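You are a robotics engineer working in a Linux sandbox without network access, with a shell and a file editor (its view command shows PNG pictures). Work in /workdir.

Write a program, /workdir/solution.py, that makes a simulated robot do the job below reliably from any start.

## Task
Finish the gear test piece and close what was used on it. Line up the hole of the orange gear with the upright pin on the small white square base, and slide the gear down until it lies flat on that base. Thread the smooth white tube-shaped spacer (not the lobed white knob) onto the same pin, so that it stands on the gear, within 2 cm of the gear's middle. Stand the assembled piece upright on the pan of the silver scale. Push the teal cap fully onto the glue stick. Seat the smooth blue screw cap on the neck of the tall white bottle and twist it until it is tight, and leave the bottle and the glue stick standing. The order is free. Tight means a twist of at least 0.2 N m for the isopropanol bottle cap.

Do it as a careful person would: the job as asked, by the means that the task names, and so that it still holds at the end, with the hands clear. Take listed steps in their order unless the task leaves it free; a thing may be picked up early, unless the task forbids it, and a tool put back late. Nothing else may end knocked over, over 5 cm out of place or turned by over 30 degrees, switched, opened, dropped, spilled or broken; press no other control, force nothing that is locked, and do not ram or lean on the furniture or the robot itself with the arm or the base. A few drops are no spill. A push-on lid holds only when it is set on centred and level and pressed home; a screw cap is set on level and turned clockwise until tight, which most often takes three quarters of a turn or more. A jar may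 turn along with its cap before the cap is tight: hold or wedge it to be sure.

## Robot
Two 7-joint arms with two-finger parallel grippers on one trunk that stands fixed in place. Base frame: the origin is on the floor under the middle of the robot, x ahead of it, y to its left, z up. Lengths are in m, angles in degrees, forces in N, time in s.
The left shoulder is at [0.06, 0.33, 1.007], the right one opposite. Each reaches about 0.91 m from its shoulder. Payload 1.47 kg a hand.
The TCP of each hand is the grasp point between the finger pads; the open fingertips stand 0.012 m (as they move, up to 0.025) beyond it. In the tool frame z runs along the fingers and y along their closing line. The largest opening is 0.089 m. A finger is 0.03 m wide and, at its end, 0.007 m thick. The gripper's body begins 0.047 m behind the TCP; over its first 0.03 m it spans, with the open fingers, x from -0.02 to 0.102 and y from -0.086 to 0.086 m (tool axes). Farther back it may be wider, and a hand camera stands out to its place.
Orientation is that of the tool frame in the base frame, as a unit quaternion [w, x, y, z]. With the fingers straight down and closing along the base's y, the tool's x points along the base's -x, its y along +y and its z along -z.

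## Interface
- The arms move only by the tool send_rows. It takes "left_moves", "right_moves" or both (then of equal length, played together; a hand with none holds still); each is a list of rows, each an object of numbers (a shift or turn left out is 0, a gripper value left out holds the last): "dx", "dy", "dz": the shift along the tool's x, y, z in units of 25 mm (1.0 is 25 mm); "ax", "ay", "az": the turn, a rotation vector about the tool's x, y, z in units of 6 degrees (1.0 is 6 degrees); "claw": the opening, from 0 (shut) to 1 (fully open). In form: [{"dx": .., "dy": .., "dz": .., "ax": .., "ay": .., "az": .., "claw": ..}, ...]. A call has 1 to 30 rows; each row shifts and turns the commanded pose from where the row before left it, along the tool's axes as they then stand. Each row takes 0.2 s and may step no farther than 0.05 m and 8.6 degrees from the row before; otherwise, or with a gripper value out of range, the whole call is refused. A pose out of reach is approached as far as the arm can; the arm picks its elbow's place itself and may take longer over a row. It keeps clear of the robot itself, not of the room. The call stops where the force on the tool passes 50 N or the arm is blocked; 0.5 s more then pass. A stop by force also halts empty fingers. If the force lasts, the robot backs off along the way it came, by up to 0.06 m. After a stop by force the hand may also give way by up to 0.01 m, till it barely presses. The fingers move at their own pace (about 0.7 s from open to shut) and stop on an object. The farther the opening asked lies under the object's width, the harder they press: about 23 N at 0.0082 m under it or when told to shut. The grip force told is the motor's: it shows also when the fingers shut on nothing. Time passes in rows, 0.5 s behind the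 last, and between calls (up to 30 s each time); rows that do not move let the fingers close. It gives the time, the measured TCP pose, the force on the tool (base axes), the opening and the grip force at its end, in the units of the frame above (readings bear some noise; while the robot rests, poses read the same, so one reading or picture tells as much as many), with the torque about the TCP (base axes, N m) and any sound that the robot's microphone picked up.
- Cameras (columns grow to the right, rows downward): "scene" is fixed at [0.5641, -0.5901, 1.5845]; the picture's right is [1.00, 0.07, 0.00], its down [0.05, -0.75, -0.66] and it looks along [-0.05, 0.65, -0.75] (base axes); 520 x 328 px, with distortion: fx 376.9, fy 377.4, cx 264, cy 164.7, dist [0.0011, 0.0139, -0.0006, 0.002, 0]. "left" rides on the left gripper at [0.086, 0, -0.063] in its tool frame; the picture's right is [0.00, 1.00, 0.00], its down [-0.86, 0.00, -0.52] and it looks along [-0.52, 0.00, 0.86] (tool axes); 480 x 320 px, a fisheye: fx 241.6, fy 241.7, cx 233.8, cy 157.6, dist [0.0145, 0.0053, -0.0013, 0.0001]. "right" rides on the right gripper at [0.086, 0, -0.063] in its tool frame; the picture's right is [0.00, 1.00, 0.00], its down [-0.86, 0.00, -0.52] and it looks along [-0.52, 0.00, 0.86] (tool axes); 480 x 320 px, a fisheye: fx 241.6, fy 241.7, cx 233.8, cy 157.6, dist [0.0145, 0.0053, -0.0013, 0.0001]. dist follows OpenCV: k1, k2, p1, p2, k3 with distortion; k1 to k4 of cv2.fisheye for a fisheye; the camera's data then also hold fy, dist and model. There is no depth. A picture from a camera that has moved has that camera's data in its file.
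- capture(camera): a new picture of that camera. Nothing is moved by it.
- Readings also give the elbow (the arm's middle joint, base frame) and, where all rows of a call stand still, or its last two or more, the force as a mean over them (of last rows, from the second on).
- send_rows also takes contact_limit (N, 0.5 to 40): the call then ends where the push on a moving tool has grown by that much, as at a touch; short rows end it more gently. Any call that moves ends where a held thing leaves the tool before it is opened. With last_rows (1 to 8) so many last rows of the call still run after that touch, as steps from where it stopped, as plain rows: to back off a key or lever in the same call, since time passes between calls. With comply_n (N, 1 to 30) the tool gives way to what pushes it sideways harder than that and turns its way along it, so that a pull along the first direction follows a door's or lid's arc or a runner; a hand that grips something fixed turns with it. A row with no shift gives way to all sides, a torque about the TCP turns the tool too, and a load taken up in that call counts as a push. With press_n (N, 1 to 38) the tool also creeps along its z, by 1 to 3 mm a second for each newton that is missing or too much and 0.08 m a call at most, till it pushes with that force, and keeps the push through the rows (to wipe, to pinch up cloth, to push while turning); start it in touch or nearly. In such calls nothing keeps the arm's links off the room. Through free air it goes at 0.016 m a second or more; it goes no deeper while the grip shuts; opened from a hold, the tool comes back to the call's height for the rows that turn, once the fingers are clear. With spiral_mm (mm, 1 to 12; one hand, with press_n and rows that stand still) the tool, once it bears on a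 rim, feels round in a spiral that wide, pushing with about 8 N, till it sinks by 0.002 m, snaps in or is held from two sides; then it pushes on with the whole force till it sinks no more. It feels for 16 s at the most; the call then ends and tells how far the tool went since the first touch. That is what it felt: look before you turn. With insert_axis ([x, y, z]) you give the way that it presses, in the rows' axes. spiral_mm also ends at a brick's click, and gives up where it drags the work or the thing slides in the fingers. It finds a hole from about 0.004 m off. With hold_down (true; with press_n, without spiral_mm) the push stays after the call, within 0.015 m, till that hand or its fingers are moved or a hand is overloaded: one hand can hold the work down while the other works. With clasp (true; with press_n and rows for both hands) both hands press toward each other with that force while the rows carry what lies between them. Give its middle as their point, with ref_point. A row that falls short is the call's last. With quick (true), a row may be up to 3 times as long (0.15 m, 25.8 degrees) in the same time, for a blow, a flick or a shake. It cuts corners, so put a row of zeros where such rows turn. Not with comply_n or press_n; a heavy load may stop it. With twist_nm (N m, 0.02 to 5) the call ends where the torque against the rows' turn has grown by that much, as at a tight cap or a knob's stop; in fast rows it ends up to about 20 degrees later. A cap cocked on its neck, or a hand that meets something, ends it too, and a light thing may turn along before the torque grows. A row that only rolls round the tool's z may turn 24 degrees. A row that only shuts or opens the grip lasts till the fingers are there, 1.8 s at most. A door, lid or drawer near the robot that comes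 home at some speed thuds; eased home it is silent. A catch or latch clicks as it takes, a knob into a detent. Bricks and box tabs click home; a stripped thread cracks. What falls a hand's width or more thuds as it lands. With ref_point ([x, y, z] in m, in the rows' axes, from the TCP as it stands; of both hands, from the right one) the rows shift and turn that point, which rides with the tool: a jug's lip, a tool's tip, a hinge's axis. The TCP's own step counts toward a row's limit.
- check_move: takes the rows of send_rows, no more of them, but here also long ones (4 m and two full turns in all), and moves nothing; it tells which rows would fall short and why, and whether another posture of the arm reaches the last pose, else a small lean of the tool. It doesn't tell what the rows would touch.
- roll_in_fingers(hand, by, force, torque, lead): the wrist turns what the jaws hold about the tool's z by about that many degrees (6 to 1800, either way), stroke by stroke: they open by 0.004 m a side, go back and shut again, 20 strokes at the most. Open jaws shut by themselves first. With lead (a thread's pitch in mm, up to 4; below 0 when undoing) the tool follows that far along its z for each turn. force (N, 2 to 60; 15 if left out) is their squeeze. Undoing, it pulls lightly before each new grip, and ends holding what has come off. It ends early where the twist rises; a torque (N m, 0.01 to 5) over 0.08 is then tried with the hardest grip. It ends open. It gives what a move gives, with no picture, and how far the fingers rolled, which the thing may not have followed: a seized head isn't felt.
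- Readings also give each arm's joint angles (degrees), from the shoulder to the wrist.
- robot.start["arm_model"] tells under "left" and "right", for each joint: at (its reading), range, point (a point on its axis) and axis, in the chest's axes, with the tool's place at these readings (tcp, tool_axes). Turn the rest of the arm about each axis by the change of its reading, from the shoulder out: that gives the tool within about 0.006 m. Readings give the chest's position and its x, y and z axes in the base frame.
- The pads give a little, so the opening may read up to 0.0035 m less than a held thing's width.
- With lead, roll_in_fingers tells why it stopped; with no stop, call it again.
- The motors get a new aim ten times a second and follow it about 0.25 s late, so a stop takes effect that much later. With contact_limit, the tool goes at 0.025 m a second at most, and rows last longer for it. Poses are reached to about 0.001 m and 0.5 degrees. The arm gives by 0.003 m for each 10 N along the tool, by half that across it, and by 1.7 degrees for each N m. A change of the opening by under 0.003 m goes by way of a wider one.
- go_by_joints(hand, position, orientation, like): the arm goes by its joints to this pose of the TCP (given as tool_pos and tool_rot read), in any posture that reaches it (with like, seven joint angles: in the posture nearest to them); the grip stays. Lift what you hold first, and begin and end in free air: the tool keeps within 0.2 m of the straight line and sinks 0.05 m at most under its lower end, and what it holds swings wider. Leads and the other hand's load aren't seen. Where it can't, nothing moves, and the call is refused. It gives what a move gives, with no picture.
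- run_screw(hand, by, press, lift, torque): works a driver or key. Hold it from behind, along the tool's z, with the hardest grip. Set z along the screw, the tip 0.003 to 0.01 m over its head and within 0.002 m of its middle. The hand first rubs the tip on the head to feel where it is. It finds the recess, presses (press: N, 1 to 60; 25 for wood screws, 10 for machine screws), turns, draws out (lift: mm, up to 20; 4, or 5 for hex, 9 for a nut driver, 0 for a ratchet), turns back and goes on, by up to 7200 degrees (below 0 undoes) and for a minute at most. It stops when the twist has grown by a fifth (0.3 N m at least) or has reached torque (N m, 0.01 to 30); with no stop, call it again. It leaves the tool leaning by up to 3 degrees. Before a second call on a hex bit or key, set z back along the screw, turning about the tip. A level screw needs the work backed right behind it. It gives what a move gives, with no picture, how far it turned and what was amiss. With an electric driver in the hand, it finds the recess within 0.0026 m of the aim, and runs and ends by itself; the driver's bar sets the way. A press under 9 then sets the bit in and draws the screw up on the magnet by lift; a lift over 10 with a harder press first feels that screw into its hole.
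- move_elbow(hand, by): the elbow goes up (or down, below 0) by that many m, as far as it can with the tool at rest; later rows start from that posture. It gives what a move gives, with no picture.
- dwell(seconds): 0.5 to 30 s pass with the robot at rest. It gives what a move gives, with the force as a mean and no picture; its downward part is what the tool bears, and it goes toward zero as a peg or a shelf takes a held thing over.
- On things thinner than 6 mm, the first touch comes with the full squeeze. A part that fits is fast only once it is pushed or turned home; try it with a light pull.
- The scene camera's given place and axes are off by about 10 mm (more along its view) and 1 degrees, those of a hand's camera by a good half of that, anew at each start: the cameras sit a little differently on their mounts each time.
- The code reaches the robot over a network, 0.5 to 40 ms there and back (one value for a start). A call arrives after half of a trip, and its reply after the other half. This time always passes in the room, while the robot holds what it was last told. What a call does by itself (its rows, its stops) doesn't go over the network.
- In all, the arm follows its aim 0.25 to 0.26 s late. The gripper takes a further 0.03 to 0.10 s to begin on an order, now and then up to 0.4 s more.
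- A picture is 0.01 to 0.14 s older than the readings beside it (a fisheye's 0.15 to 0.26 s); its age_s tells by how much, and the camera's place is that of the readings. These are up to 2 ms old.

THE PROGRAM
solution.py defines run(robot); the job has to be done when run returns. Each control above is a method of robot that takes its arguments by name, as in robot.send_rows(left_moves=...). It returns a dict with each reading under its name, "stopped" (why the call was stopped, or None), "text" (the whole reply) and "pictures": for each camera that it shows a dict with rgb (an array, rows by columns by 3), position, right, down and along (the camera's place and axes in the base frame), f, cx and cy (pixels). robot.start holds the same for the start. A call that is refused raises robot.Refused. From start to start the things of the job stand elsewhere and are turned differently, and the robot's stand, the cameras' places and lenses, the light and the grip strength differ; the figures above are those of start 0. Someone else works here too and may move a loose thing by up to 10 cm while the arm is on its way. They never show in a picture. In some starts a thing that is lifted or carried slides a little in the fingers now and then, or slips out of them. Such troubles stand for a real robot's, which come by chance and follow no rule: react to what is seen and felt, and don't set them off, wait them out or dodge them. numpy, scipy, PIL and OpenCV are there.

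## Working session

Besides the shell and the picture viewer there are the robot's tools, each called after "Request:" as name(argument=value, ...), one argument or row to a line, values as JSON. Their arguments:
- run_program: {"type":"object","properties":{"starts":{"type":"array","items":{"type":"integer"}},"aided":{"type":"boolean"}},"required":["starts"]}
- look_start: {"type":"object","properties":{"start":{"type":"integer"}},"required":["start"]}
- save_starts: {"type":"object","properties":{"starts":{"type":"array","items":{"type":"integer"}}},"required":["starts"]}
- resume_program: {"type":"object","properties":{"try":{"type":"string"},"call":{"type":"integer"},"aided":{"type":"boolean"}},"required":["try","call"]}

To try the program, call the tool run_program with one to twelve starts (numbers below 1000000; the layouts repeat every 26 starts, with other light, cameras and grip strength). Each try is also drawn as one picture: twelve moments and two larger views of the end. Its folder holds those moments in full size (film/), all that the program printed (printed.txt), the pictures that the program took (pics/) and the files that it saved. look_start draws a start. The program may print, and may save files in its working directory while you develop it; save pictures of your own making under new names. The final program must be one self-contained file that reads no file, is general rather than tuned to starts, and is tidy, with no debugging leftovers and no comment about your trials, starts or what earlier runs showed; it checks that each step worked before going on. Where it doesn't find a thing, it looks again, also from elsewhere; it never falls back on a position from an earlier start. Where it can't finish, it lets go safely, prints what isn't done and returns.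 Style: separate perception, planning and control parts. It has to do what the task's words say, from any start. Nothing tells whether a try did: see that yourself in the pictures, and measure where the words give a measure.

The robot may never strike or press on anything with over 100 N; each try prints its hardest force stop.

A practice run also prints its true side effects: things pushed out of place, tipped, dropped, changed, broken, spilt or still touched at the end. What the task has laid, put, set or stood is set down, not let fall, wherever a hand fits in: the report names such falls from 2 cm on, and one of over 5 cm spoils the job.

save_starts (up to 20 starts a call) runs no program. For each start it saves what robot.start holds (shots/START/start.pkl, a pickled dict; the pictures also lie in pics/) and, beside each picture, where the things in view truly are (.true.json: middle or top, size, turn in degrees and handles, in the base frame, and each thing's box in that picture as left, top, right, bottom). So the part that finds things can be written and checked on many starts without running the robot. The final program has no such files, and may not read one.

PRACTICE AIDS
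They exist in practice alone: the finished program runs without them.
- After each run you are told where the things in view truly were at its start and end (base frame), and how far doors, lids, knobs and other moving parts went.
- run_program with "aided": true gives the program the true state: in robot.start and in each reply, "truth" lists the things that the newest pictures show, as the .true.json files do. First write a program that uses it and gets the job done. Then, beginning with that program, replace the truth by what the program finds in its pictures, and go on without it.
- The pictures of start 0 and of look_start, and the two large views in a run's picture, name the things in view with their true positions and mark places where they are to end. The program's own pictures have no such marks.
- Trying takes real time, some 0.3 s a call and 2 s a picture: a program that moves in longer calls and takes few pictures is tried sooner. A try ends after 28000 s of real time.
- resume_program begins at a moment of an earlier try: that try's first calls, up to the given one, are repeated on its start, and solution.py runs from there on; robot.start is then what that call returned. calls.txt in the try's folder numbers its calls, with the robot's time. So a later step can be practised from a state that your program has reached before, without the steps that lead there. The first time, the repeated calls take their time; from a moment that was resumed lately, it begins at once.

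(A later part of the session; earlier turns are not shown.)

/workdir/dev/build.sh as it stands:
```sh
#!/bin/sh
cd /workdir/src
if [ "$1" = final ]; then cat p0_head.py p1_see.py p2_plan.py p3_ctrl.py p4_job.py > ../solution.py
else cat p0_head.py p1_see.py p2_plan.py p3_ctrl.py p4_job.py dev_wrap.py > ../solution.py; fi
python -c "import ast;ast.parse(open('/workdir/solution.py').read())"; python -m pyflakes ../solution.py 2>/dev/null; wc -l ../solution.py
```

Request:
run_program(
  starts=[1201,1204,1207,1210,1213,1216,1219,1222],
)

```text
start 1201: the program ran to its end; ended at 159 s after 97 calls; force stops 0; side effects: none; picture: runs/046_start1201/film.png
truly, at the start (base frame, m): printed gear middle [0.357, -0.059, 0.768], turned 46.0 degrees; test axle foot top [0.363, 0.187, 0.767], turned 150.0 degrees; printed spacer middle [0.336, 0.017, 0.772], turned 40.0 degrees; printed test axle middle [0.363, 0.187, 0.782], turned 150.0 degrees; kitchen scale pan top [0.708, -0.1, 0.778], turned -90.0 degrees; glue stick middle [0.443, 0.156, 0.803], turned -55.0 degrees; isopropanol bottle middle [0.384, -0.254, 0.851], turned -177.0 degrees; isopropanol bottle cap middle [0.45, -0.2, 0.768], turned -90.0 degrees; glue stick cap middle [0.4, 0.28, 0.774], turned -90.0 degrees; kitchen scale tare button middle [0.604, -0.155, 0.779], slid to -0.0 (shut 0.0, open 0.002); printed knob middle [0.61, -0.23, 0.772], turned 12.0 degrees; sponge middle [0.6, 0.19, 0.776]
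truly, at the end (base frame, m): printed gear middle [0.357, -0.059, 0.768], turned 46.0 degrees; test axle foot top [0.363, 0.187, 0.767], turned 150.0 degrees; printed spacer middle [0.336, 0.017, 0.772], turned 40.0 degrees; printed test axle middle [0.363, 0.187, 0.782], turned 150.0 degrees; kitchen scale pan top [0.708, -0.1, 0.778], turned -90.0 degrees; glue stick middle [0.443, 0.156, 0.803], turned -55.0 degrees; isopropanol bottle middle [0.384, -0.254, 0.851], turned -177.0 degrees; printed knob middle [0.61, -0.23, 0.772], turned 12.0 degrees; kitchen scale tare button middle [0.604, -0.155, 0.779], slid to -0.0 (shut 0.0, open 0.002); kitchen scale middle [0.69, -0.1, 0.769], turned -90.0 degrees; cleaning cloth middle [0.665, -0.385, 0.763], its own corners [[0.584, -0.314, 0.761], [0.583, -0.32, 0.763], [0.588, -0.319, 0.764], [0.591, -0.316, 0.766]], 27% lying open; printed bracket middle [0.855, -0.21, 0.78], turned -39.0 degrees; marker pen middle [0.824, -0.332, 0.769], turned 96.0 degrees; isopropanol bottle cap middle [0.45, -0.2, 0.768], turned -90.0 degrees; printed bracket middle [0.865, -0.13, 0.78], turned -56.0 degrees; marker pen cap middle [0.83, -0.386, 0.769], turned 96.0 degrees
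truly, parts that move: kitchen scale tare button slides from 0 (shut) to 2 (open) mm: -0 at the start, -0 to -0 on the way, -0 at the end
bottle:1 bottle:0 glue stick:0 axle:0 gear:1 spacer:1 glue cap:0 bottle cap:0 scale:0

start 1204: the program ran to its end; ended at 156 s after 97 calls; force stops 0; side effects: none; picture: runs/046_start1204/film.png
truly, at the start (base frame, m): printed gear middle [0.368, 0.149, 0.768], turned -73.0 degrees; test axle foot top [0.491, 0.086, 0.767], turned -77.0 degrees; printed spacer middle [0.594, -0.053, 0.772], turned 18.0 degrees; printed test axle middle [0.491, 0.086, 0.782], turned -77.0 degrees; kitchen scale pan top [0.758, -0.1, 0.778], turned -90.0 degrees; glue stick middle [0.516, 0.366, 0.803], turned 64.0 degrees; isopropanol bottle middle [0.397, -0.188, 0.851], turned -21.0 degrees; isopropanol bottle cap middle [0.5, -0.2, 0.768], turned -90.0 degrees; glue stick cap middle [0.45, 0.28, 0.774], turned -90.0 degrees; kitchen scale tare button middle [0.654, -0.155, 0.779], slid to -0.0 (shut 0.0, open 0.002)
truly, at the end (base frame, m): printed gear middle [0.368, 0.149, 0.768], turned -73.0 degrees; test axle foot top [0.491, 0.086, 0.767], turned -77.0 degrees; printed spacer middle [0.594, -0.053, 0.772], turned 18.0 degrees; printed test axle middle [0.491, 0.086, 0.782], turned -77.0 degrees; kitchen scale pan top [0.758, -0.1, 0.778], turned -90.0 degrees; glue stick middle [0.516, 0.366, 0.803], turned 64.0 degrees; isopropanol bottle middle [0.397, -0.188, 0.851], turned -21.0 degrees; kitchen scale tare button middle [0.654, -0.155, 0.779], slid to -0.0 (shut 0.0, open 0.002); kitchen scale middle [0.74, -0.1, 0.769], turned -90.0 degrees; printed knob middle [0.66, -0.23, 0.772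], turned 12.0 degrees; isopropanol bottle cap middle [0.5, -0.2, 0.768], turned -90.0 degrees; slipped failed print middle [0.76, 0.112, 0.774], turned -90.0 degrees; printed bracket middle [0.915, -0.13, 0.78], turned -56.0 degrees; printed gear middle [0.91, -0.05, 0.768], turned -73.0 degrees; printed bracket middle [0.905, -0.21, 0.78], turned -39.0 degrees; scrap tray middle [0.8, 0.13, 0.777], turned 0.0 degrees
truly, parts that move: kitchen scale tare button slides from 0 (shut) to 2 (open) mm: -0 at the start, -0 to -0 on the way, -0 at the end
bottle:1 bottle:1 glue stick:0 axle:1 gear:0 spacer:1 glue cap:0 bottle cap:1 scale:1

start 1207: the program ran to its end; ended at 166 s after 98 calls; force stops 0; side effects: none; picture: runs/046_start1207/film.png
truly, at the start (base frame, m): printed gear middle [0.525, 0.127, 0.768], turned 131.0 degrees; test axle foot top [0.394, 0.179, 0.767], turned -61.0 degrees; printed spacer middle [0.376, -0.154, 0.772], turned 92.0 degrees; printed test axle middle [0.394, 0.179, 0.782], turned -61.0 degrees; kitchen scale pan top [0.758, -0.05, 0.778], turned -90.0 degrees; glue stick middle [0.575, 0.388, 0.803], turned 87.0 degrees; isopropanol bottle middle [0.561, -0.014, 0.851], turned -143.0 degrees; glue stick cap middle [0.45, 0.33, 0.774], turned -90.0 degrees; isopropanol bottle cap middle [0.5, -0.15, 0.768], turned -90.0 degrees; sponge middle [0.65, 0.24, 0.776]; usb stick middle [0.625, 0.39, 0.764], turned -70.0 degrees; kitchen scale tare button middle [0.654, -0.105, 0.779], slid to -0.0 (shut 0.0, open 0.002)
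truly, at the end (base frame, m): printed gear middle [0.525, 0.127, 0.768], turned 131.0 degrees; test axle foot top [0.394, 0.179, 0.767], turned -61.0 degrees; printed spacer middle [0.376, -0.154, 0.772], turned 92.0 degrees; printed test axle middle [0.394, 0.179, 0.782], turned -61.0 degrees; kitchen scale pan top [0.758, -0.05, 0.778], turned -90.0 degrees; glue stick middle [0.575, 0.388, 0.803], turned 87.0 degrees; isopropanol bottle middle [0.561, -0.014, 0.851], turned -143.0 degrees; kitchen scale tare button middle [0.654, -0.105, 0.779], slid to -0.0 (shut 0.0, open 0.002); kitchen scale middle [0.74, -0.05, 0.769], turned -90.0 degrees; slipped failed print middle [0.76, 0.162, 0.774], turned -90.0 degrees; printed knob middle [0.66, -0.18, 0.772], turned 12.0 degrees; sponge middle [0.65, 0.24, 0.776]; scrap tray middle [0.8, 0.18, 0.777], turned 0.0 degrees; isopropanol bottle cap middle [0.5, -0.15, 0.768], turned -90.0 degrees; torn failed print middle [0.8, 0.198, 0.773], turned -78.0 degrees; stringy failed print middle [0.84, 0.162, 0.772], turned -66.0 degrees
truly, parts that move: kitchen scale tare button slides from 0 (shut) to 2 (open) mm: -0 at the start, -0 to -0 on the way, -0 at the end
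bottle:1 bottle:1 glue stick:1 axle:0 gear:0 spacer:1 glue cap:0 bottle cap:0 scale:2

start 1210: the program ran to its end; ended at 163 s after 97 calls; force stops 0; side effects: none; picture: runs/046_start1210/film.png
truly, at the start (base frame, m): printed gear middle [0.546, 0.399, 0.768], turned -154.0 degrees; test axle foot top [0.555, 0.106, 0.767], turned -146.0 degrees; printed spacer middle [0.441, 0.02, 0.772], turned 154.0 degrees; printed test axle middle [0.555, 0.106, 0.782], turned -146.0 degrees; kitchen scale pan top [0.758, -0.05, 0.778], turned -90.0 degrees; glue stick middle [0.424, 0.419, 0.803], turned 65.0 degrees; isopropanol bottle middle [0.37, -0.098, 0.851], turned -2.0 degrees; glue stick cap middle [0.45, 0.33, 0.774], turned -90.0 degrees; isopropanol bottle cap middle [0.5, -0.15, 0.768], turned -90.0 degrees; sponge middle [0.65, 0.24, 0.776]
truly, at the end (base frame, m): printed gear middle [0.546, 0.399, 0.768], turned -154.0 degrees; test axle foot top [0.555, 0.106, 0.767], turned -146.0 degrees; printed spacer middle [0.441, 0.02, 0.772], turned 154.0 degrees; printed test axle middle [0.555, 0.106, 0.782], turned -146.0 degrees; kitchen scale pan top [0.758, -0.05, 0.778], turned -90.0 degrees; glue stick middle [0.424, 0.419, 0.803], turned 65.0 degrees; isopropanol bottle middle [0.37, -0.098, 0.851], turned -2.0 degrees; printed knob middle [0.66, -0.18, 0.772], turned 12.0 degrees; kitchen scale tare button middle [0.654, -0.105, 0.779], slid to -0.0 (shut 0.0, open 0.002); kitchen scale middle [0.74, -0.05, 0.769], turned -90.0 degrees; cleaning cloth middle [0.715, -0.335, 0.763], its own corners [[0.634, -0.264, 0.761], [0.633, -0.27, 0.763], [0.638, -0.269, 0.764], [0.641, -0.266, 0.766]], 27% lying open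; isopropanol bottle cap middle [0.5, -0.15, 0.768], turned -90.0 degrees; printed bracket middle [0.905, -0.16, 0.78], turned -39.0 degrees; marker pen middle [0.874, -0.282, 0.769], turned 96.0 degrees; printed bracket middle [0.915, -0.08, 0.78], turned -56.0 degrees; marker pen cap middle [0.88, -0.336, 0.769], turned 96.0 degrees
truly, parts that move: kitchen scale tare button slides from 0 (shut) to 2 (open) mm: -0 at the start, -0 to -0 on the way, -0 at the end
bottle:1 bottle:1 glue stick:1 axle:0 gear:0 spacer:1 glue cap:1 bottle cap:0 scale:1

start 1213: the program ran to its end; ended at 153 s after 95 calls; force stops 0; side effects: none; picture: runs/046_start1213/film.png
truly, at the start (base frame, m): printed gear middle [0.532, 0.328, 0.768], turned 103.0 degrees; test axle foot top [0.462, 0.15, 0.767], turned 178.0 degrees; printed spacer middle [0.369, -0.029, 0.772], turned -120.0 degrees; printed test axle middle [0.462, 0.15, 0.782], turned 178.0 degrees; kitchen scale pan top [0.758, -0.1, 0.778], turned -90.0 degrees; glue stick middle [0.543, 0.024, 0.803], turned -130.0 degrees; isopropanol bottle middle [0.406, -0.249, 0.851], turned -146.0 degrees; glue stick cap middle [0.45, 0.28, 0.774], turned -90.0 degrees; isopropanol bottle cap middle [0.5, -0.2, 0.768], turned -90.0 degrees
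truly, at the end (base frame, m): printed gear middle [0.532, 0.328, 0.768], turned 103.0 degrees; test axle foot top [0.462, 0.15, 0.767], turned 178.0 degrees; printed spacer middle [0.369, -0.029, 0.772], turned -120.0 degrees; printed test axle middle [0.462, 0.15, 0.782], turned 178.0 degrees; kitchen scale pan top [0.758, -0.1, 0.778], turned -90.0 degrees; glue stick middle [0.543, 0.024, 0.803], turned -130.0 degrees; isopropanol bottle middle [0.406, -0.249, 0.851], turned -146.0 degrees; kitchen scale tare button middle [0.654, -0.155, 0.779], slid to -0.0 (shut 0.0, open 0.002); kitchen scale middle [0.74, -0.1, 0.769], turned -90.0 degrees; printed knob middle [0.66, -0.23, 0.772], turned 12.0 degrees; isopropanol bottle cap middle [0.5, -0.2, 0.768], turned -90.0 degrees; slipped failed print middle [0.76, 0.112, 0.774], turned -90.0 degrees; printed bracket middle [0.915, -0.13, 0.78], turned -56.0 degrees; printed gear middle [0.91, -0.05, 0.768], turned -73.0 degrees; printed bracket middle [0.905, -0.21, 0.78], turned -39.0 degrees; scrap tray middle [0.8, 0.13, 0.777], turned 0.0 degrees
truly, parts that move: kitchen scale tare button slides from 0 (shut) to 2 (open) mm: -0 at the start, -0 to -0 on the way, -0 at the end
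bottle:1 bottle:1 glue stick:1 axle:0 gear:0 spacer:1 glue cap:0 bottle cap:1 scale:1

start 1216: the program ran to its end; ended at 140 s after 92 calls; force stops 0; side effects: none; picture: runs/046_start1216/film.png
truly, at the start (base frame, m): printed gear middle [0.325, 0.109, 0.768], turned -71.0 degrees; test axle foot top [0.483, 0.3, 0.767], turned -4.0 degrees; printed spacer middle [0.462, 0.167, 0.772], turned 102.0 degrees; printed test axle middle [0.483, 0.3, 0.782], turned -4.0 degrees; kitchen scale pan top [0.708, -0.1, 0.778], turned -90.0 degrees; glue stick middle [0.478, 0.474, 0.803], turned -96.0 degrees; isopropanol bottle middle [0.523, -0.168, 0.851], turned 81.0 degrees; glue stick cap middle [0.4, 0.28, 0.774], turned -90.0 degrees; isopropanol bottle cap middle [0.45, -0.2, 0.768], turned -90.0 degrees
truly, at the end (base frame, m): printed gear middle [0.325, 0.109, 0.768], turned -71.0 degrees; test axle foot top [0.483, 0.3, 0.767], turned -4.0 degrees; printed spacer middle [0.462, 0.167, 0.772], turned 102.0 degrees; printed test axle middle [0.483, 0.3, 0.782], turned -4.0 degrees; kitchen scale pan top [0.708, -0.1, 0.778], turned -90.0 degrees; glue stick middle [0.478, 0.474, 0.803], turned -96.0 degrees; isopropanol bottle middle [0.523, -0.168, 0.851], turned 81.0 degrees; kitchen scale tare button middle [0.604, -0.155, 0.779], slid to -0.0 (shut 0.0, open 0.002); kitchen scale middle [0.69, -0.1, 0.769], turned -90.0 degrees; printed knob middle [0.61, -0.23, 0.772], turned 12.0 degrees; isopropanol bottle cap middle [0.45, -0.2, 0.768], turned -90.0 degrees; printed bracket middle [0.855, -0.21, 0.78], turned -39.0 degrees; printed bracket middle [0.865, -0.13, 0.78], turned -56.0 degrees; cleaning cloth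 middle [0.665, -0.385, 0.763], its own corners [[0.584, -0.314, 0.761], [0.583, -0.32, 0.763], [0.588, -0.319, 0.764], [0.591, -0.316, 0.766]], 27% lying open; printed gear middle [0.86, -0.05, 0.768], turned -73.0 degrees; slipped failed print middle [0.71, 0.112, 0.774], turned -90.0 degrees
truly, parts that move: kitchen scale tare button slides from 0 (shut) to 2 (open) mm: -0 at the start, -0 to -0 on the way, -0 at the end
bottle:0 bottle:0 glue stick:1 axle:0 gear:1 spacer:0 glue cap:1 bottle cap:1 scale:1

start 1219: the program ran to its end; ended at 144 s after 92 calls; force stops 0; side effects: none; picture: runs/046_start1219/film.png
truly, at the start (base frame, m): printed gear middle [0.45, 0.057, 0.768], turned 75.0 degrees; test axle foot top [0.556, -0.045, 0.767], turned 68.0 degrees; printed spacer middle [0.406, 0.191, 0.772], turned 102.0 degrees; printed test axle middle [0.556, -0.045, 0.782], turned 68.0 degrees; kitchen scale pan top [0.758, -0.1, 0.778], turned -90.0 degrees; glue stick middle [0.552, 0.18, 0.803], turned 54.0 degrees; isopropanol bottle middle [0.587, -0.303, 0.851], turned 85.0 degrees; isopropanol bottle cap middle [0.5, -0.2, 0.768], turned -90.0 degrees; glue stick cap middle [0.45, 0.28, 0.774], turned -90.0 degrees; kitchen scale tare button middle [0.654, -0.155, 0.779], slid to -0.0 (shut 0.0, open 0.002)
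truly, at the end (base frame, m): printed gear middle [0.45, 0.057, 0.768], turned 75.0 degrees; test axle foot top [0.556, -0.045, 0.767], turned 68.0 degrees; printed spacer middle [0.406, 0.191, 0.772], turned 102.0 degrees; printed test axle middle [0.556, -0.045, 0.782], turned 68.0 degrees; kitchen scale pan top [0.758, -0.1, 0.778], turned -90.0 degrees; glue stick middle [0.552, 0.18, 0.803], turned 54.0 degrees; isopropanol bottle middle [0.587, -0.303, 0.851], turned 85.0 degrees; kitchen scale tare button middle [0.654, -0.155, 0.779], slid to -0.0 (shut 0.0, open 0.002); printed knob middle [0.66, -0.23, 0.772], turned 12.0 degrees; kitchen scale middle [0.74, -0.1, 0.769], turned -90.0 degrees; isopropanol bottle cap middle [0.5, -0.2, 0.768], turned -90.0 degrees; cleaning cloth middle [0.715, -0.385, 0.763], its own corners [[0.634, -0.314, 0.761], [0.633, -0.32, 0.763], [0.637, -0.319, 0.764], [0.641, -0.316, 0.766]], 27% lying open; printed bracket middle [0.905, -0.21, 0.78], turned -39.0 degrees; printed bracket middle [0.915, -0.13, 0.78], turned -56.0 degrees; marker pen middle [0.874, -0.332, 0.769], turned 96.0 degrees; printed gear middle [0.91, -0.05, 0.768], turned -73.0 degrees
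truly, parts that move: kitchen scale tare button slides from 0 (shut) to 2 (open) mm: -0 at the start, -0 to -0 on the way, -0 at the end; filament dryer key slides from 0 (shut) to 3 (open) mm: -0 at the start, -0 to -0 on the way, -0 at the end
bottle:1 bottle:1 glue stick:1 axle:2 gear:1 spacer:0 glue cap:1 bottle cap:0 scale:1

start 1222: the program ran to its end; ended at 164 s after 97 calls; force stops 0; side effects: none; picture: runs/046_start1222/film.png
truly, at the start (base frame, m): printed gear middle [0.572, 0.132, 0.768], turned 91.0 degrees; test axle foot top [0.624, -0.076, 0.767], turned -74.0 degrees; printed spacer middle [0.447, 0.176, 0.772], turned 162.0 degrees; printed test axle middle [0.624, -0.076, 0.782], turned -74.0 degrees; kitchen scale pan top [0.808, -0.1, 0.778], turned -90.0 degrees; glue stick middle [0.413, 0.102, 0.803], turned 135.0 degrees; isopropanol bottle middle [0.587, -0.285, 0.851], turned 164.0 degrees; glue stick cap middle [0.5, 0.28, 0.774], turned -90.0 degrees; isopropanol bottle cap middle [0.55, -0.2, 0.768], turned -90.0 degrees; sponge middle [0.7, 0.19, 0.776]; usb stick middle [0.675, 0.34, 0.764], turned -70.0 degrees
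truly, at the end (base frame, m): printed gear middle [0.572, 0.132, 0.768], turned 91.0 degrees; test axle foot top [0.624, -0.076, 0.767], turned -74.0 degrees; printed spacer middle [0.447, 0.176, 0.772], turned 162.0 degrees; printed test axle middle [0.624, -0.076, 0.782], turned -74.0 degrees; kitchen scale pan top [0.808, -0.1, 0.778], turned -90.0 degrees; glue stick middle [0.413, 0.102, 0.803], turned 135.0 degrees; isopropanol bottle middle [0.587, -0.285, 0.851], turned 164.0 degrees; printed knob middle [0.71, -0.23, 0.772], turned 12.0 degrees; kitchen scale tare button middle [0.704, -0.155, 0.779], slid to -0.0 (shut 0.0, open 0.002); cleaning cloth middle [0.765, -0.385, 0.763], its own corners [[0.684, -0.314, 0.761], [0.683, -0.32, 0.763], [0.688, -0.319, 0.764], [0.691, -0.316, 0.766]], 27% lying open; kitchen scale middle [0.79, -0.1, 0.769], turned -90.0 degrees; isopropanol bottle cap middle [0.55, -0.2, 0.768], turned -90.0 degrees; marker pen middle [0.924, -0.332, 0.769], turned 96.0 degrees; printed bracket middle [0.955, -0.21, 0.78], turned -39.0 degrees; marker pen cap middle [0.93, -0.386, 0.769], turned 96.0 degrees; printed bracket middle [0.965, -0.13, 0.78], turned -56.0 degrees
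truly, parts that move: kitchen scale tare button slides from 0 (shut) to 2 (open) mm: -0 at the start, -0 to -0 on the way, -0 at the end; filament dryer key slides from 0 (shut) to 3 (open) mm: -0 at the start, -0 to -0 on the way, -0 at the end
bottle:1 bottle:1 glue stick:0 axle:1 gear:0 spacer:0 glue cap:0 bottle cap:1 scale:2
```

```bash
cd /workdir; dev/build.sh final; cp solution.py /tmp/solution_v2b.py; awk 'length>100' solution.py | wc -l
```

```text
1982 ../solution.py
0
```

Request:
run_program(
  starts=[2037,2038,2039,2040,2041,2042,2043,2044,2045,2046,2047,2048],
)

```text
start 2037: the program ran to its end; ended at 394 s after 303 calls; force stops 0; side effects: none; picture: runs/047_start2037/film.png
truly, at the start (base frame, m): printed gear middle [0.476, 0.055, 0.768], turned 52.0 degrees; test axle foot top [0.577, -0.087, 0.767], turned -180.0 degrees; printed spacer middle [0.444, -0.098, 0.772], turned 84.0 degrees; printed test axle middle [0.577, -0.087, 0.782], turned -180.0 degrees; kitchen scale pan top [0.758, -0.1, 0.778], turned -90.0 degrees; glue stick middle [0.356, 0.316, 0.803], turned 117.0 degrees; isopropanol bottle middle [0.421, -0.222, 0.851], turned 130.0 degrees; isopropanol bottle cap middle [0.5, -0.2, 0.768], turned -90.0 degrees; kitchen scale tare button middle [0.654, -0.155, 0.779], slid to -0.0 (shut 0.0, open 0.002); glue stick cap middle [0.45, 0.28, 0.774], turned -90.0 degrees
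truly, at the end (base frame, m): printed gear middle [0.739, -0.101, 0.794], turned 118.0 degrees; test axle foot top [0.739, -0.101, 0.785], turned -160.0 degrees; printed spacer middle [0.738, -0.101, 0.814], turned 174.0 degrees; printed test axle middle [0.739, -0.101, 0.8], turned -160.0 degrees; kitchen scale pan top [0.758, -0.1, 0.778], turned -90.0 degrees; glue stick middle [0.356, 0.316, 0.803], turned 117.0 degrees; isopropanol bottle middle [0.423, -0.222, 0.851], turned 94.0 degrees; glue stick cap middle [0.356, 0.316, 0.842], turned -70.0 degrees; isopropanol bottle cap middle [0.423, -0.222, 0.939], turned 109.0 degrees
truly, parts that move: kitchen scale tare button slides from 0 (shut) to 2 (open) mm: -0 at the start, -0 to -0 on the way, -0 at the end
Done: the test piece, assembled and on the scale
Done: the cap on the glue stick
Done: the cap tight on the bottle

start 2038: the program ran to its end; ended at 322 s after 227 calls; force stops 0; side effects: none; picture: runs/047_start2038/film.png
truly, at the start (base frame, m): printed gear middle [0.466, -0.018, 0.768], turned -25.0 degrees; test axle foot top [0.572, 0.039, 0.767], turned 95.0 degrees; printed spacer middle [0.403, 0.17, 0.772], turned -49.0 degrees; printed test axle middle [0.572, 0.039, 0.782], turned 95.0 degrees; kitchen scale pan top [0.758, -0.1, 0.778], turned -90.0 degrees; glue stick middle [0.528, 0.274, 0.803], turned 171.0 degrees; isopropanol bottle middle [0.495, -0.309, 0.851], turned 74.0 degrees; glue stick cap middle [0.45, 0.28, 0.774], turned -90.0 degrees; isopropanol bottle cap middle [0.5, -0.2, 0.768], turned -90.0 degrees; sponge middle [0.65, 0.19, 0.776]; usb stick middle [0.625, 0.34, 0.764], turned -70.0 degrees; kitchen scale tare button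 middle [0.654, -0.155, 0.779], slid to -0.0 (shut 0.0, open 0.002)
truly, at the end (base frame, m): printed gear middle [0.741, -0.1, 0.794], turned -38.0 degrees; test axle foot top [0.74, -0.1, 0.785], turned 110.0 degrees; printed spacer middle [0.741, -0.099, 0.814], turned -45.0 degrees; printed test axle middle [0.74, -0.1, 0.8], turned 110.0 degrees; kitchen scale pan top [0.758, -0.1, 0.778], turned -90.0 degrees; glue stick middle [0.529, 0.274, 0.803], turned 171.0 degrees; isopropanol bottle middle [0.499, -0.312, 0.851], turned 59.0 degrees; isopropanol bottle cap middle [0.499, -0.312, 0.939], turned 34.0 degrees; glue stick cap middle [0.529, 0.274, 0.842], turned -60.0 degrees
truly, parts that move: kitchen scale tare button slides from 0 (shut) to 2 (open) mm: -0 at the start, -0 to -0 on the way, -0 at the end
Done: the test piece, assembled and on the scale
Done: the cap on the glue stick
Done: the cap tight on the bottle

start 2039: the program ran to its end; ended at 328 s after 241 calls; force stops 0; side effects: none; picture: runs/047_start2039/film.png
truly, at the start (base frame, m): printed gear middle [0.525, 0.127, 0.768], turned 131.0 degrees; test axle foot top [0.394, 0.179, 0.767], turned -61.0 degrees; printed spacer middle [0.376, -0.154, 0.772], turned 92.0 degrees; printed test axle middle [0.394, 0.179, 0.782], turned -61.0 degrees; kitchen scale pan top [0.758, -0.05, 0.778], turned -90.0 degrees; glue stick middle [0.575, 0.388, 0.803], turned 87.0 degrees; isopropanol bottle middle [0.561, -0.014, 0.851], turned -143.0 degrees; glue stick cap middle [0.45, 0.33, 0.774], turned -90.0 degrees; sponge middle [0.65, 0.24, 0.776]; usb stick middle [0.625, 0.39, 0.764], turned -70.0 degrees; isopropanol bottle cap middle [0.5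, -0.15, 0.768], turned -90.0 degrees
truly, at the end (base frame, m): printed gear middle [0.739, -0.047, 0.794], turned 128.0 degrees; test axle foot top [0.739, -0.048, 0.785], turned -70.0 degrees; printed spacer middle [0.739, -0.049, 0.814], turned 113.0 degrees; printed test axle middle [0.739, -0.048, 0.8], turned -70.0 degrees; kitchen scale pan top [0.758, -0.05, 0.778], turned -90.0 degrees; glue stick middle [0.577, 0.388, 0.803], turned 87.0 degrees; isopropanol bottle middle [0.563, -0.015, 0.851], turned -158.0 degrees; glue stick cap middle [0.577, 0.388, 0.842], turned -80.0 degrees
truly, parts that move: kitchen scale tare button slides from 0 (shut) to 2 (open) mm: -0 at the start, -0 to -0 on the way, -0 at the end
Done: the test piece, assembled and on the scale
Done: the cap on the glue stick
Done: the cap tight on the bottle

start 2040: the program ran to its end; ended at 312 s after 230 calls; force stops 0; side effects: none; picture: runs/047_start2040/film.png
truly, at the start (base frame, m): printed gear middle [0.409, 0.099, 0.768], turned -30.0 degrees; test axle foot top [0.537, 0.051, 0.767], turned 148.0 degrees; printed spacer middle [0.43, -0.047, 0.772], turned -50.0 degrees; printed test axle middle [0.537, 0.051, 0.782], turned 148.0 degrees; kitchen scale pan top [0.758, -0.05, 0.778], turned -90.0 degrees; glue stick middle [0.49, 0.249, 0.803], turned 175.0 degrees; isopropanol bottle middle [0.468, -0.273, 0.851], turned -134.0 degrees; isopropanol bottle cap middle [0.5, -0.15, 0.768], turned -90.0 degrees; glue stick cap middle [0.45, 0.33, 0.774], turned -90.0 degrees
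truly, at the end (base frame, m): printed gear middle [0.741, -0.049, 0.794], turned -62.0 degrees; test axle foot top [0.74, -0.049, 0.785], turned 110.0 degrees; printed spacer middle [0.74, -0.049, 0.814], turned -89.0 degrees; printed test axle middle [0.74, -0.049, 0.8], turned 110.0 degrees; kitchen scale pan top [0.758, -0.05, 0.778], turned -90.0 degrees; glue stick middle [0.491, 0.25, 0.803], turned 175.0 degrees; isopropanol bottle middle [0.471, -0.273, 0.851], turned -155.0 degrees; isopropanol bottle cap middle [0.471, -0.273, 0.939], turned 55.0 degrees; glue stick cap middle [0.491, 0.25, 0.842], turned -81.0 degrees
truly, parts that move: kitchen scale tare button slides from 0 (shut) to 2 (open) mm: -0 at the start, -0 to -0 on the way, -0 at the end
Done: the test piece, assembled and on the scale
Done: the cap on the glue stick
Done: the cap tight on the bottle

start 2041: the program ran to its end; ended at 318 s after 237 calls; force stops 0; side effects: none; picture: runs/047_start2041/film.png
truly, at the start (base frame, m): printed gear middle [0.361, 0.372, 0.768], turned -99.0 degrees; test axle foot top [0.412, 0.011, 0.767], turned -147.0 degrees; printed spacer middle [0.504, 0.091, 0.772], turned -138.0 degrees; printed test axle middle [0.412, 0.011, 0.782], turned -147.0 degrees; kitchen scale pan top [0.758, -0.1, 0.778], turned -90.0 degrees; glue stick middle [0.434, 0.465, 0.803], turned -13.0 degrees; isopropanol bottle middle [0.582, -0.308, 0.851], turned 96.0 degrees; glue stick cap middle [0.45, 0.28, 0.774], turned -90.0 degrees; isopropanol bottle cap middle [0.5, -0.2, 0.768], turned -90.0 degrees
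truly, at the end (base frame, m): printed gear middle [0.739, -0.099, 0.794], turned -156.0 degrees; test axle foot top [0.739, -0.099, 0.785], turned -160.0 degrees; printed spacer middle [0.738, -0.098, 0.814], turned -162.0 degrees; printed test axle middle [0.739, -0.099, 0.8], turned -160.0 degrees; kitchen scale pan top [0.758, -0.1, 0.778], turned -90.0 degrees; glue stick middle [0.436, 0.465, 0.803], turned -13.0 degrees; isopropanol bottle middle [0.583, -0.31, 0.851], turned 87.0 degrees; glue stick cap middle [0.436, 0.465, 0.842], turned -59.0 degrees; isopropanol bottle cap middle [0.583, -0.31, 0.939], turned -14.0 degrees
truly, parts that move: kitchen scale tare button slides from 0 (shut) to 2 (open) mm: -0 at the start, -0 to -0 on the way, -0 at the end; filament dryer key slides from 0 (shut) to 3 (open) mm: -0 at the start, -0 to -0 on the way, -0 at the end
Done: the test piece, assembled and on the scale
Done: the cap on the glue stick
Done: the cap tight on the bottle

start 2042: the program ran to its end; ended at 4 s after 2 calls; force stops 0; side effects: none; picture: runs/047_start2042/film.png
truly, at the start (base frame, m): printed gear middle [0.546, 0.399, 0.768], turned -154.0 degrees; test axle foot top [0.555, 0.106, 0.767], turned -146.0 degrees; printed spacer middle [0.441, 0.02, 0.772], turned 154.0 degrees; printed test axle middle [0.555, 0.106, 0.782], turned -146.0 degrees; kitchen scale pan top [0.758, -0.05, 0.778], turned -90.0 degrees; glue stick middle [0.424, 0.419, 0.803], turned 65.0 degrees; isopropanol bottle middle [0.37, -0.098, 0.851], turned -2.0 degrees; glue stick cap middle [0.45, 0.33, 0.774], turned -90.0 degrees; isopropanol bottle cap middle [0.5, -0.15, 0.768], turned -90.0 degrees; usb stick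 middle [0.625, 0.39, 0.764], turned -70.0 degrees; kitchen scale tare button middle [0.654, -0.105, 0.779], slid to -0.0 (shut 0.0, open 0.002); sponge middle [0.65, 0.24, 0.776]; printed knob middle [0.66, -0.18, 0.772], turned 12.0 degrees; sanding block middle [0.635, 0.57, 0.775], turned -95.0 degrees
truly, at the end (base frame, m): printed gear middle [0.546, 0.399, 0.768], turned -154.0 degrees; test axle foot top [0.555, 0.106, 0.767], turned -146.0 degrees; printed spacer middle [0.441, 0.02, 0.772], turned 154.0 degrees; printed test axle middle [0.555, 0.106, 0.782], turned -146.0 degrees; kitchen scale pan top [0.758, -0.05, 0.778], turned -90.0 degrees; glue stick middle [0.424, 0.419, 0.803], turned 65.0 degrees; isopropanol bottle middle [0.37, -0.098, 0.851], turned -2.0 degrees; isopropanol bottle cap middle [0.5, -0.15, 0.768], turned -90.0 degrees; glue stick cap middle [0.45, 0.33, 0.774], turned -90.0 degrees; kitchen scale tare button middle [0.654, -0.105, 0.779], slid to -0.0 (shut 0.0, open 0.002); printed knob middle [0.66, -0.18, 0.772], turned 12.0 degrees; usb stick middle [0.625, 0.39, 0.764], turned -70.0 degrees; sponge middle [0.65, 0.24, 0.776]; cleaning cloth middle [0.715, -0.335, 0.763], its own corners [[0.634, -0.264, 0.761], [0.633, -0.27, 0.763], [0.638, -0.269, 0.764], [0.641, -0.266, 0.766]], 27% lying open; kitchen scale middle [0.74, -0.05, 0.769], turned -90.0 degrees
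truly, parts that move: kitchen scale tare button slides from 0 (shut) to 2 (open) mm: -0 at the start, -0 to -0 on the way, -0 at the end
Nothing is done, as the bench could not be surveyed: the left hand fell short of its aim

start 2043: the program ran to its end; ended at 485 s after 349 calls; force stops 0; side effects: none; picture: runs/047_start2043/film.png
truly, at the start (base frame, m): printed gear middle [0.352, 0.137, 0.768], turned 175.0 degrees; test axle foot top [0.5, 0.002, 0.767], turned 51.0 degrees; printed spacer middle [0.526, 0.123, 0.772], turned 110.0 degrees; printed test axle middle [0.5, 0.002, 0.782], turned 51.0 degrees; kitchen scale pan top [0.708, -0.1, 0.778], turned -90.0 degrees; glue stick middle [0.471, 0.218, 0.803], turned -157.0 degrees; isopropanol bottle middle [0.332, -0.16, 0.851], turned 65.0 degrees; isopropanol bottle cap middle [0.45, -0.2, 0.768], turned -90.0 degrees; glue stick cap middle [0.4, 0.28, 0.774], turned -90.0 degrees; kitchen scale tare button middle [0.604, -0.155, 0.779], slid to -0.0 (shut 0.0, open 0.002); printed knob middle [0.61, -0.23, 0.772], turned 12.0 degrees
truly, at the end (base frame, m): printed gear middle [0.692, -0.1, 0.794], turned -124.0 degrees; test axle foot top [0.692, -0.101, 0.785], turned 110.0 degrees; printed spacer middle [0.694, -0.1, 0.814], turned 6.0 degrees; printed test axle middle [0.692, -0.101, 0.8], turned 110.0 degrees; kitchen scale pan top [0.708, -0.1, 0.778], turned -90.0 degrees; glue stick middle [0.472, 0.218, 0.803], turned -157.0 degrees; isopropanol bottle middle [0.332, -0.163, 0.851], turned 33.0 degrees; isopropanol bottle cap middle [0.332, -0.163, 0.939], turned -112.0 degrees; sanding block middle [0.585, 0.52, 0.775], turned -95.0 degrees
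truly, parts that move: kitchen scale tare button slides from 0 (shut) to 2 (open) mm: -0 at the start, -0 to -0 on the way, -0 at the end
Trouble: the move was stopped: stopped in row 9 (right hand): the held thing left the tool; the commanded pose is now the measured one
Trouble: the piece had to be drawn away from the scale
Trouble: the move was stopped: stopped in row 9 (right hand): the held thing left the tool; the commanded pose is now the measured one
Trouble: the piece had to be drawn away from the scale
Trouble: the move was stopped: stopped in row 8 (right hand): the held thing left the tool; the commanded pose is now the measured one
Done: the test piece, assembled and on the scale
Done: the cap on the glue stick
Done: the cap tight on the bottle

start 2044: the program ran to its end; ended at 490 s after 363 calls; force stops 0; side effects: none; picture: runs/047_start2044/film.png
truly, at the start (base frame, m): printed gear middle [0.521, 0.274, 0.768], turned 30.0 degrees; test axle foot top [0.464, 0.141, 0.767], turned 7.0 degrees; printed spacer middle [0.446, -0.13, 0.772], turned -112.0 degrees; printed test axle middle [0.464, 0.141, 0.782], turned 7.0 degrees; kitchen scale pan top [0.758, -0.05, 0.778], turned -90.0 degrees; glue stick middle [0.438, 0.389, 0.803], turned 107.0 degrees; isopropanol bottle middle [0.442, 0.05, 0.851], turned 105.0 degrees; isopropanol bottle cap middle [0.5, -0.15, 0.768], turned -90.0 degrees; kitchen scale tare button middle [0.654, -0.105, 0.779], slid to -0.0 (shut 0.0, open 0.002); glue stick cap middle [0.45, 0.33, 0.774], turned -90.0 degrees; printed knob middle [0.66, -0.18, 0.772], turned 12.0 degrees
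truly, at the end (base frame, m): printed gear middle [0.741, -0.051, 0.794], turned 80.0 degrees; test axle foot top [0.741, -0.051, 0.785], turned 20.0 degrees; printed spacer middle [0.741, -0.052, 0.814], turned -88.0 degrees; printed test axle middle [0.741, -0.051, 0.8], turned 20.0 degrees; kitchen scale pan top [0.758, -0.05, 0.778], turned -90.0 degrees; glue stick middle [0.438, 0.389, 0.803], turned 107.0 degrees; isopropanol bottle middle [0.524, 0.0, 0.851], turned 72.0 degrees; glue stick cap middle [0.438, 0.389, 0.842], turned 0.0 degrees
truly, parts that move: kitchen scale tare button slides from 0 (shut) to 2 (open) mm: -0 at the start, -0 to -0 on the way, -0 at the end
Trouble: the move was stopped: stopped in row 14 (left hand): the held thing left the tool; the commanded pose is now the measured one
Trouble: the move was stopped: stopped in row 11 (right hand): the held thing left the tool; the commanded pose is now the measured one
Trouble: the move was stopped: stopped in row 9 (right hand): the held thing left the tool; the commanded pose is now the measured one
Done: the test piece, assembled and on the scale
Done: the cap on the glue stick
Done: the cap tight on the bottle

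start 2045: the program ran to its end; ended at 336 s after 243 calls; force stops 0; side effects: none; picture: runs/047_start2045/film.png
truly, at the start (base frame, m): printed gear middle [0.532, 0.328, 0.768], turned 103.0 degrees; test axle foot top [0.462, 0.15, 0.767], turned 178.0 degrees; printed spacer middle [0.369, -0.029, 0.772], turned -120.0 degrees; printed test axle middle [0.462, 0.15, 0.782], turned 178.0 degrees; kitchen scale pan top [0.758, -0.1, 0.778], turned -90.0 degrees; glue stick middle [0.543, 0.024, 0.803], turned -130.0 degrees; isopropanol bottle middle [0.406, -0.249, 0.851], turned -146.0 degrees; isopropanol bottle cap middle [0.5, -0.2, 0.768], turned -90.0 degrees; glue stick cap middle [0.45, 0.28, 0.774], turned -90.0 degrees
truly, at the end (base frame, m): printed gear middle [0.738, -0.1, 0.794], turned -11.0 degrees; test axle foot top [0.738, -0.1, 0.785], turned 110.0 degrees; printed spacer middle [0.738, -0.101, 0.814], turned -178.0 degrees; printed test axle middle [0.738, -0.1, 0.8], turned 110.0 degrees; kitchen scale pan top [0.758, -0.1, 0.778], turned -90.0 degrees; glue stick middle [0.545, 0.023, 0.803], turned -130.0 degrees; isopropanol bottle middle [0.408, -0.251, 0.851], turned -157.0 degrees; isopropanol bottle cap middle [0.408, -0.251, 0.939], turned 117.0 degrees
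truly, parts that move: kitchen scale tare button slides from 0 (shut) to 2 (open) mm: -0 at the start, -0 to -0 on the way, -0 at the end
Done: the test piece, assembled and on the scale
Done: the cap on the glue stick
Done: the cap tight on the bottle

start 2046: the program ran to its end; ended at 308 s after 231 calls; force stops 0; side effects: none; picture: runs/047_start2046/film.png
truly, at the start (base frame, m): printed gear middle [0.616, -0.031, 0.768], turned -146.0 degrees; test axle foot top [0.632, -0.164, 0.767], turned -176.0 degrees; printed spacer middle [0.459, 0.153, 0.772], turned -39.0 degrees; printed test axle middle [0.632, -0.164, 0.782], turned -176.0 degrees; kitchen scale pan top [0.808, -0.15, 0.778], turned -90.0 degrees; glue stick middle [0.611, 0.316, 0.803], turned 26.0 degrees; isopropanol bottle middle [0.447, -0.075, 0.851], turned 45.0 degrees; glue stick cap middle [0.5, 0.23, 0.774], turned -90.0 degrees; isopropanol bottle cap middle [0.55, -0.25, 0.768], turned -90.0 degrees; usb stick middle [0.675, 0.29, 0.764], turned -70.0 degrees
truly, at the end (base frame, m): printed gear middle [0.788, -0.151, 0.794], turned -157.0 degrees; test axle foot top [0.789, -0.151, 0.785], turned -170.0 degrees; printed spacer middle [0.789, -0.151, 0.814], turned -83.0 degrees; printed test axle middle [0.789, -0.151, 0.8], turned -170.0 degrees; kitchen scale pan top [0.808, -0.15, 0.778], turned -90.0 degrees; glue stick middle [0.613, 0.316, 0.803], turned 26.0 degrees; isopropanol bottle middle [0.451, -0.074, 0.851], turned 28.0 degrees
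truly, parts that move: kitchen scale tare button slides from 0 (shut) to 2 (open) mm: -0 at the start, -0 to -0 on the way, -0 at the end
Done: the test piece, assembled and on the scale
Done: the cap on the glue stick
Done: the cap tight on the bottle

start 2047: the program ran to its end; ended at 373 s after 266 calls; force stops 0; side effects: none; picture: runs/047_start2047/film.png
truly, at the start (base frame, m): printed gear middle [0.369, 0.283, 0.768], turned -134.0 degrees; test axle foot top [0.555, 0.054, 0.767], turned -22.0 degrees; printed spacer middle [0.513, -0.033, 0.772], turned 158.0 degrees; printed test axle middle [0.555, 0.054, 0.782], turned -22.0 degrees; kitchen scale pan top [0.758, -0.1, 0.778], turned -90.0 degrees; glue stick middle [0.55, 0.294, 0.803], turned -168.0 degrees; isopropanol bottle middle [0.476, -0.342, 0.851], turned 68.0 degrees; glue stick cap middle [0.45, 0.28, 0.774], turned -90.0 degrees; isopropanol bottle cap middle [0.5, -0.2, 0.768], turned -90.0 degrees; sponge middle [0.65, 0.19, 0.776]; usb stick middle [0.625, 0.34, 0.764], turned -70.0 degrees; kitchen scale tare button middle [0.654, -0.155, 0.779], slid to -0.0 (shut 0.0, open 0.002)
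truly, at the end (base frame, m): printed gear middle [0.74, -0.101, 0.794], turned 167.0 degrees; test axle foot top [0.74, -0.1, 0.785], turned -70.0 degrees; printed spacer middle [0.741, -0.099, 0.814], turned 143.0 degrees; printed test axle middle [0.74, -0.1, 0.8], turned -70.0 degrees; kitchen scale pan top [0.758, -0.1, 0.778], turned -90.0 degrees; glue stick middle [0.551, 0.294, 0.803], turned -168.0 degrees; isopropanol bottle middle [0.475, -0.343, 0.851], turned 48.0 degrees; isopropanol bottle cap middle [0.475, -0.343, 0.939], turned -23.0 degrees; glue stick cap middle [0.551, 0.294, 0.842], turned -60.0 degrees
truly, parts that move: kitchen scale tare button slides from 0 (shut) to 2 (open) mm: -0 at the start, -0 to -0 on the way, -0 at the end
Trouble: the move was stopped: stopped in row 11 (right hand): the held thing left the tool; the commanded pose is now the measured one
Done: the test piece, assembled and on the scale
Done: the cap on the glue stick
Done: the cap tight on the bottle

start 2048: the program ran to its end; ended at 335 s after 253 calls; force stops 0; side effects: none; picture: runs/047_start2048/film.png
truly, at the start (base frame, m): printed gear middle [0.325, 0.109, 0.768], turned -71.0 degrees; test axle foot top [0.483, 0.3, 0.767], turned -4.0 degrees; printed spacer middle [0.462, 0.167, 0.772], turned 102.0 degrees; printed test axle middle [0.483, 0.3, 0.782], turned -4.0 degrees; kitchen scale pan top [0.708, -0.1, 0.778], turned -90.0 degrees; glue stick middle [0.478, 0.474, 0.803], turned -96.0 degrees; isopropanol bottle middle [0.523, -0.168, 0.851], turned 81.0 degrees; glue stick cap middle [0.4, 0.28, 0.774], turned -90.0 degrees; isopropanol bottle cap middle [0.45, -0.2, 0.768], turned -90.0 degrees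; sponge middle [0.6, 0.19, 0.776]
truly, at the end (base frame, m): printed gear middle [0.691, -0.102, 0.794], turned -59.0 degrees; test axle foot top [0.69, -0.102, 0.785], turned -30.0 degrees; printed spacer middle [0.692, -0.103, 0.814], turned 96.0 degrees; printed test axle middle [0.69, -0.102, 0.8], turned -30.0 degrees; kitchen scale pan top [0.708, -0.1, 0.778], turned -90.0 degrees; glue stick middle [0.479, 0.474, 0.803], turned -96.0 degrees; isopropanol bottle middle [0.528, -0.168, 0.851], turned 66.0 degrees; glue stick cap middle [0.479, 0.474, 0.842], turned -58.0 degrees; sanding block middle [0.585, 0.52, 0.775], turned -95.0 degrees
truly, parts that move: kitchen scale tare button slides from 0 (shut) to 2 (open) mm: -0 at the start, -0 to -0 on the way, -0 at the end
Done: the test piece, assembled and on the scale
Done: the cap on the glue stick
Done: the cap tight on the bottle
```

```bash
cd /workdir; ls runs/047_start2042 runs/047_start2042/*/ | head -40; cut -c1-600 runs/047_start2042/calls.txt; cat src/p3_ctrl.py
```

```text
runs/047_start2042:
calls.txt
film
film.png
pics
printed.txt
solution.py

runs/047_start2042/film/:
00_0s.png
01_0s.png
02_0s.png
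03_0s.png
04_0s.png
05_0s.png
06_4s.png
07_4s.png
08_4s.png
09_4s.png
10_4s.png
11_4s.png

runs/047_start2042/pics/:
000_left.json
000_left.png
000_right.json
000_right.png
000_scene.json
000_scene.png
1 2.9 s send_rows
2 3.6 s send_rows
# --------------------------------------------------------------------------------------
# Control: rows for the arms, gentle contact, the fingers and the cameras
# --------------------------------------------------------------------------------------

ROW_SHIFT, ROW_TURN, ROWS_PER_CALL = 0.025, 6.0, 29
STILL = {"dx": 0.0}
TOUCH = 4.0
USUAL_POSTURE = [0.0, -32.0, -28.0, 119.0, -14.0, 90.0, -25.0]


class Arms:
    """Moves the hands through poses and reads them back."""

    def __init__(self, robot):
        self.robot = robot
        self.readings = robot.start
        self.corrections = {}
        for hand in HANDS:
            self.align(hand, robot.start["pictures"][hand])

    def call(self, control, **arguments):
        try:
            reply = getattr(self.robot, control)(**arguments)
        except self.robot.Refused as refusal:
            raise Trouble(f"{control} was refused: {refusal}") from refusal
        if "left_tool_pos" in reply:
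            self.readings = reply
        return reply

    def read_frame(self, hand):
        turn = Rotation.from_quat(np.roll(self.readings[f"{hand}_tool_rot"], -1))
        return np.array(self.readings[f"{hand}_tool_pos"]), turn.as_matrix()

    def align(self, hand, picture):
        """Count the tool's pose from now on in the frame in which the pictures are placed."""
        point, axes = self.read_frame(hand)
        seen_point, seen_axes = tool_frame_of(picture)
        self.corrections[hand] = (seen_point - point, seen_axes @ axes.T)

    def frame(self, hand):
        (point, axes), (shift, turn) = self.read_frame(hand), self.corrections[hand]
        return point + shift, turn @ axes

    def pose(self, hand):
        point, axes = self.frame(hand)
        yaw, tilt = np.degrees(np.arctan2([-axes[0, 1], axes[2, 0]], [axes[1, 1], -axes[2, 2]]))
        return unwound(hand, Pose(point, yaw, tilt))

    def opening(self, hand):
        return self.readings[f"{hand}_width"]

    def picture(self, hand):
        self.call("dwell", seconds=0.5)
        picture = self.call("capture", camera=hand)["pictures"][hand]
        self.align(hand, picture)
        return picture

    def rows(self, hand, waypoints, step=0.035):
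        point, axes = self.frame(hand)
        start, rows = self.pose(hand), []
        for goal in (unwound(hand, waypoint) for waypoint in waypoints):
            turn = np.hypot(goal.yaw - start.yaw, goal.tilt - start.tilt)
            count = int(max(np.linalg.norm(goal.point - start.point) / step, turn / 7.5)) + 1
            for pose in (start.towards(goal, (k + 1) / count) for k in range(count)):
                shift = (pose.point - point) @ axes / ROW_SHIFT
                roll = Rotation.from_matrix(axes.T @ pose.axes).as_rotvec(degrees=True) / ROW_TURN
                rows.append(dict(zip(("dx", "dy", "dz", "ax", "ay", "az"),
                                     map(float, (*shift, *roll)))))
                point, axes = pose.point, pose.axes
            start = goal
        return rows

    def play(self, rows_by_hand, **options):
        """Send the rows of one or both hands; returns why they were stopped, or None."""
        count = max(map(len, rows_by_hand.values()))
        for first in range(0, count, ROWS_PER_CALL):
            size = min(ROWS_PER_CALL, count - first) + 1
            moves = {f"{hand}_moves": (rows[first:first + size - 1] + [STILL] * size)[:size]
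                     for hand, rows in rows_by_hand.items()}
            stopped = self.call("send_rows", **moves, **options)["stopped"]
            if stopped:
                return stopped
        return None

    def move(self, routes, step=0.035):
        """Take each hand along its waypoints through free air."""
        stopped = self.play({hand: self.rows(hand, route, step) for hand, route in routes.items()})
        if stopped:
            raise Trouble(f"the move was stopped: {stopped}")
        for hand, route in routes.items():
            if np.linalg.norm(self.pose(hand).point - route[-1].point) > 0.01:
                raise Trouble(f"the {hand} hand fell short of its aim")

    def is_tangled(self, hand):
        """Whether the wrist has flipped over or a joint is at its stop."""
        angles = np.array(self.readings[f"{hand}_joint angles"])
        low, high = np.transpose(self.robot.start["arm_model"][hand]["range"])
        return angles[5] < 0 or np.min([angles - low, high - angles]) < 8

    def swing_to(self, hand, pose):
        """Go to the pose by the joints, into the arm's usual posture."""
        turn = np.roll(Rotation.from_matrix(pose.axes).as_quat(), 1)
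        self.call("go_by_joints", hand=hand, position=pose.point.tolist(),
                  orientation=turn.tolist(), like=USUAL_POSTURE)

    def can_follow(self, hand, route):
        rows = self.rows(hand, route, step=0.2)
        merged = self.call("check_move", **{f"{hand}_moves": rows[:30]})
        return len(rows) <= 30 and not any("fall short" in key for key in merged)

    def settle(self, hand, pose):
        """Work off the last millimetre that a move leaves."""
        for _ in range(5):
            error = pose.point - self.pose(hand).point
            if np.linalg.norm(error[:2]) < 0.0004 and abs(error[2]) < 0.0007:
                return
            self.move({hand: [pose.shifted(-0.2 * error)]})

    def feel_towards(self, hand, pose):
        """Go slowly until the pose or a touch; returns whether it touched."""
        return bool(self.play({hand: self.rows(hand, [pose], 0.003)}, contact_limit=TOUCH))

    def height_over(self, hand, pose):
        return self.pose(hand).point[2] - pose.point[2]

    def press(self, hand, force):
        """Push along the fingers for a moment; returns the sounds that were heard."""
        self.play({hand: [STILL] * 10}, press_n=force)
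        return str(self.readings.get("heard", ""))

    def set_opening(self, hand, opening):
        self.call("send_rows", **{f"{hand}_moves": [{"claw": float(opening / FULL_OPENING)}]})

    def holds(self, hand, width):
        return abs(self.opening(hand) - width) < 0.004 and self.readings[f"{hand}_finger_force"] > 5

    def wind(self, hand, angle):
        """Roll the tool clockwise about its fingers."""
        self.play({hand: [{"az": angle / ROW_TURN}]})

    def twist(self, hand):
        """The torque about the vertical between the hand and what it holds."""
        samples = [self.call("dwell", seconds=0.5)[f"{hand}_wrist_torque"][2] for _ in range(3)]
        return abs(np.mean(samples))
```

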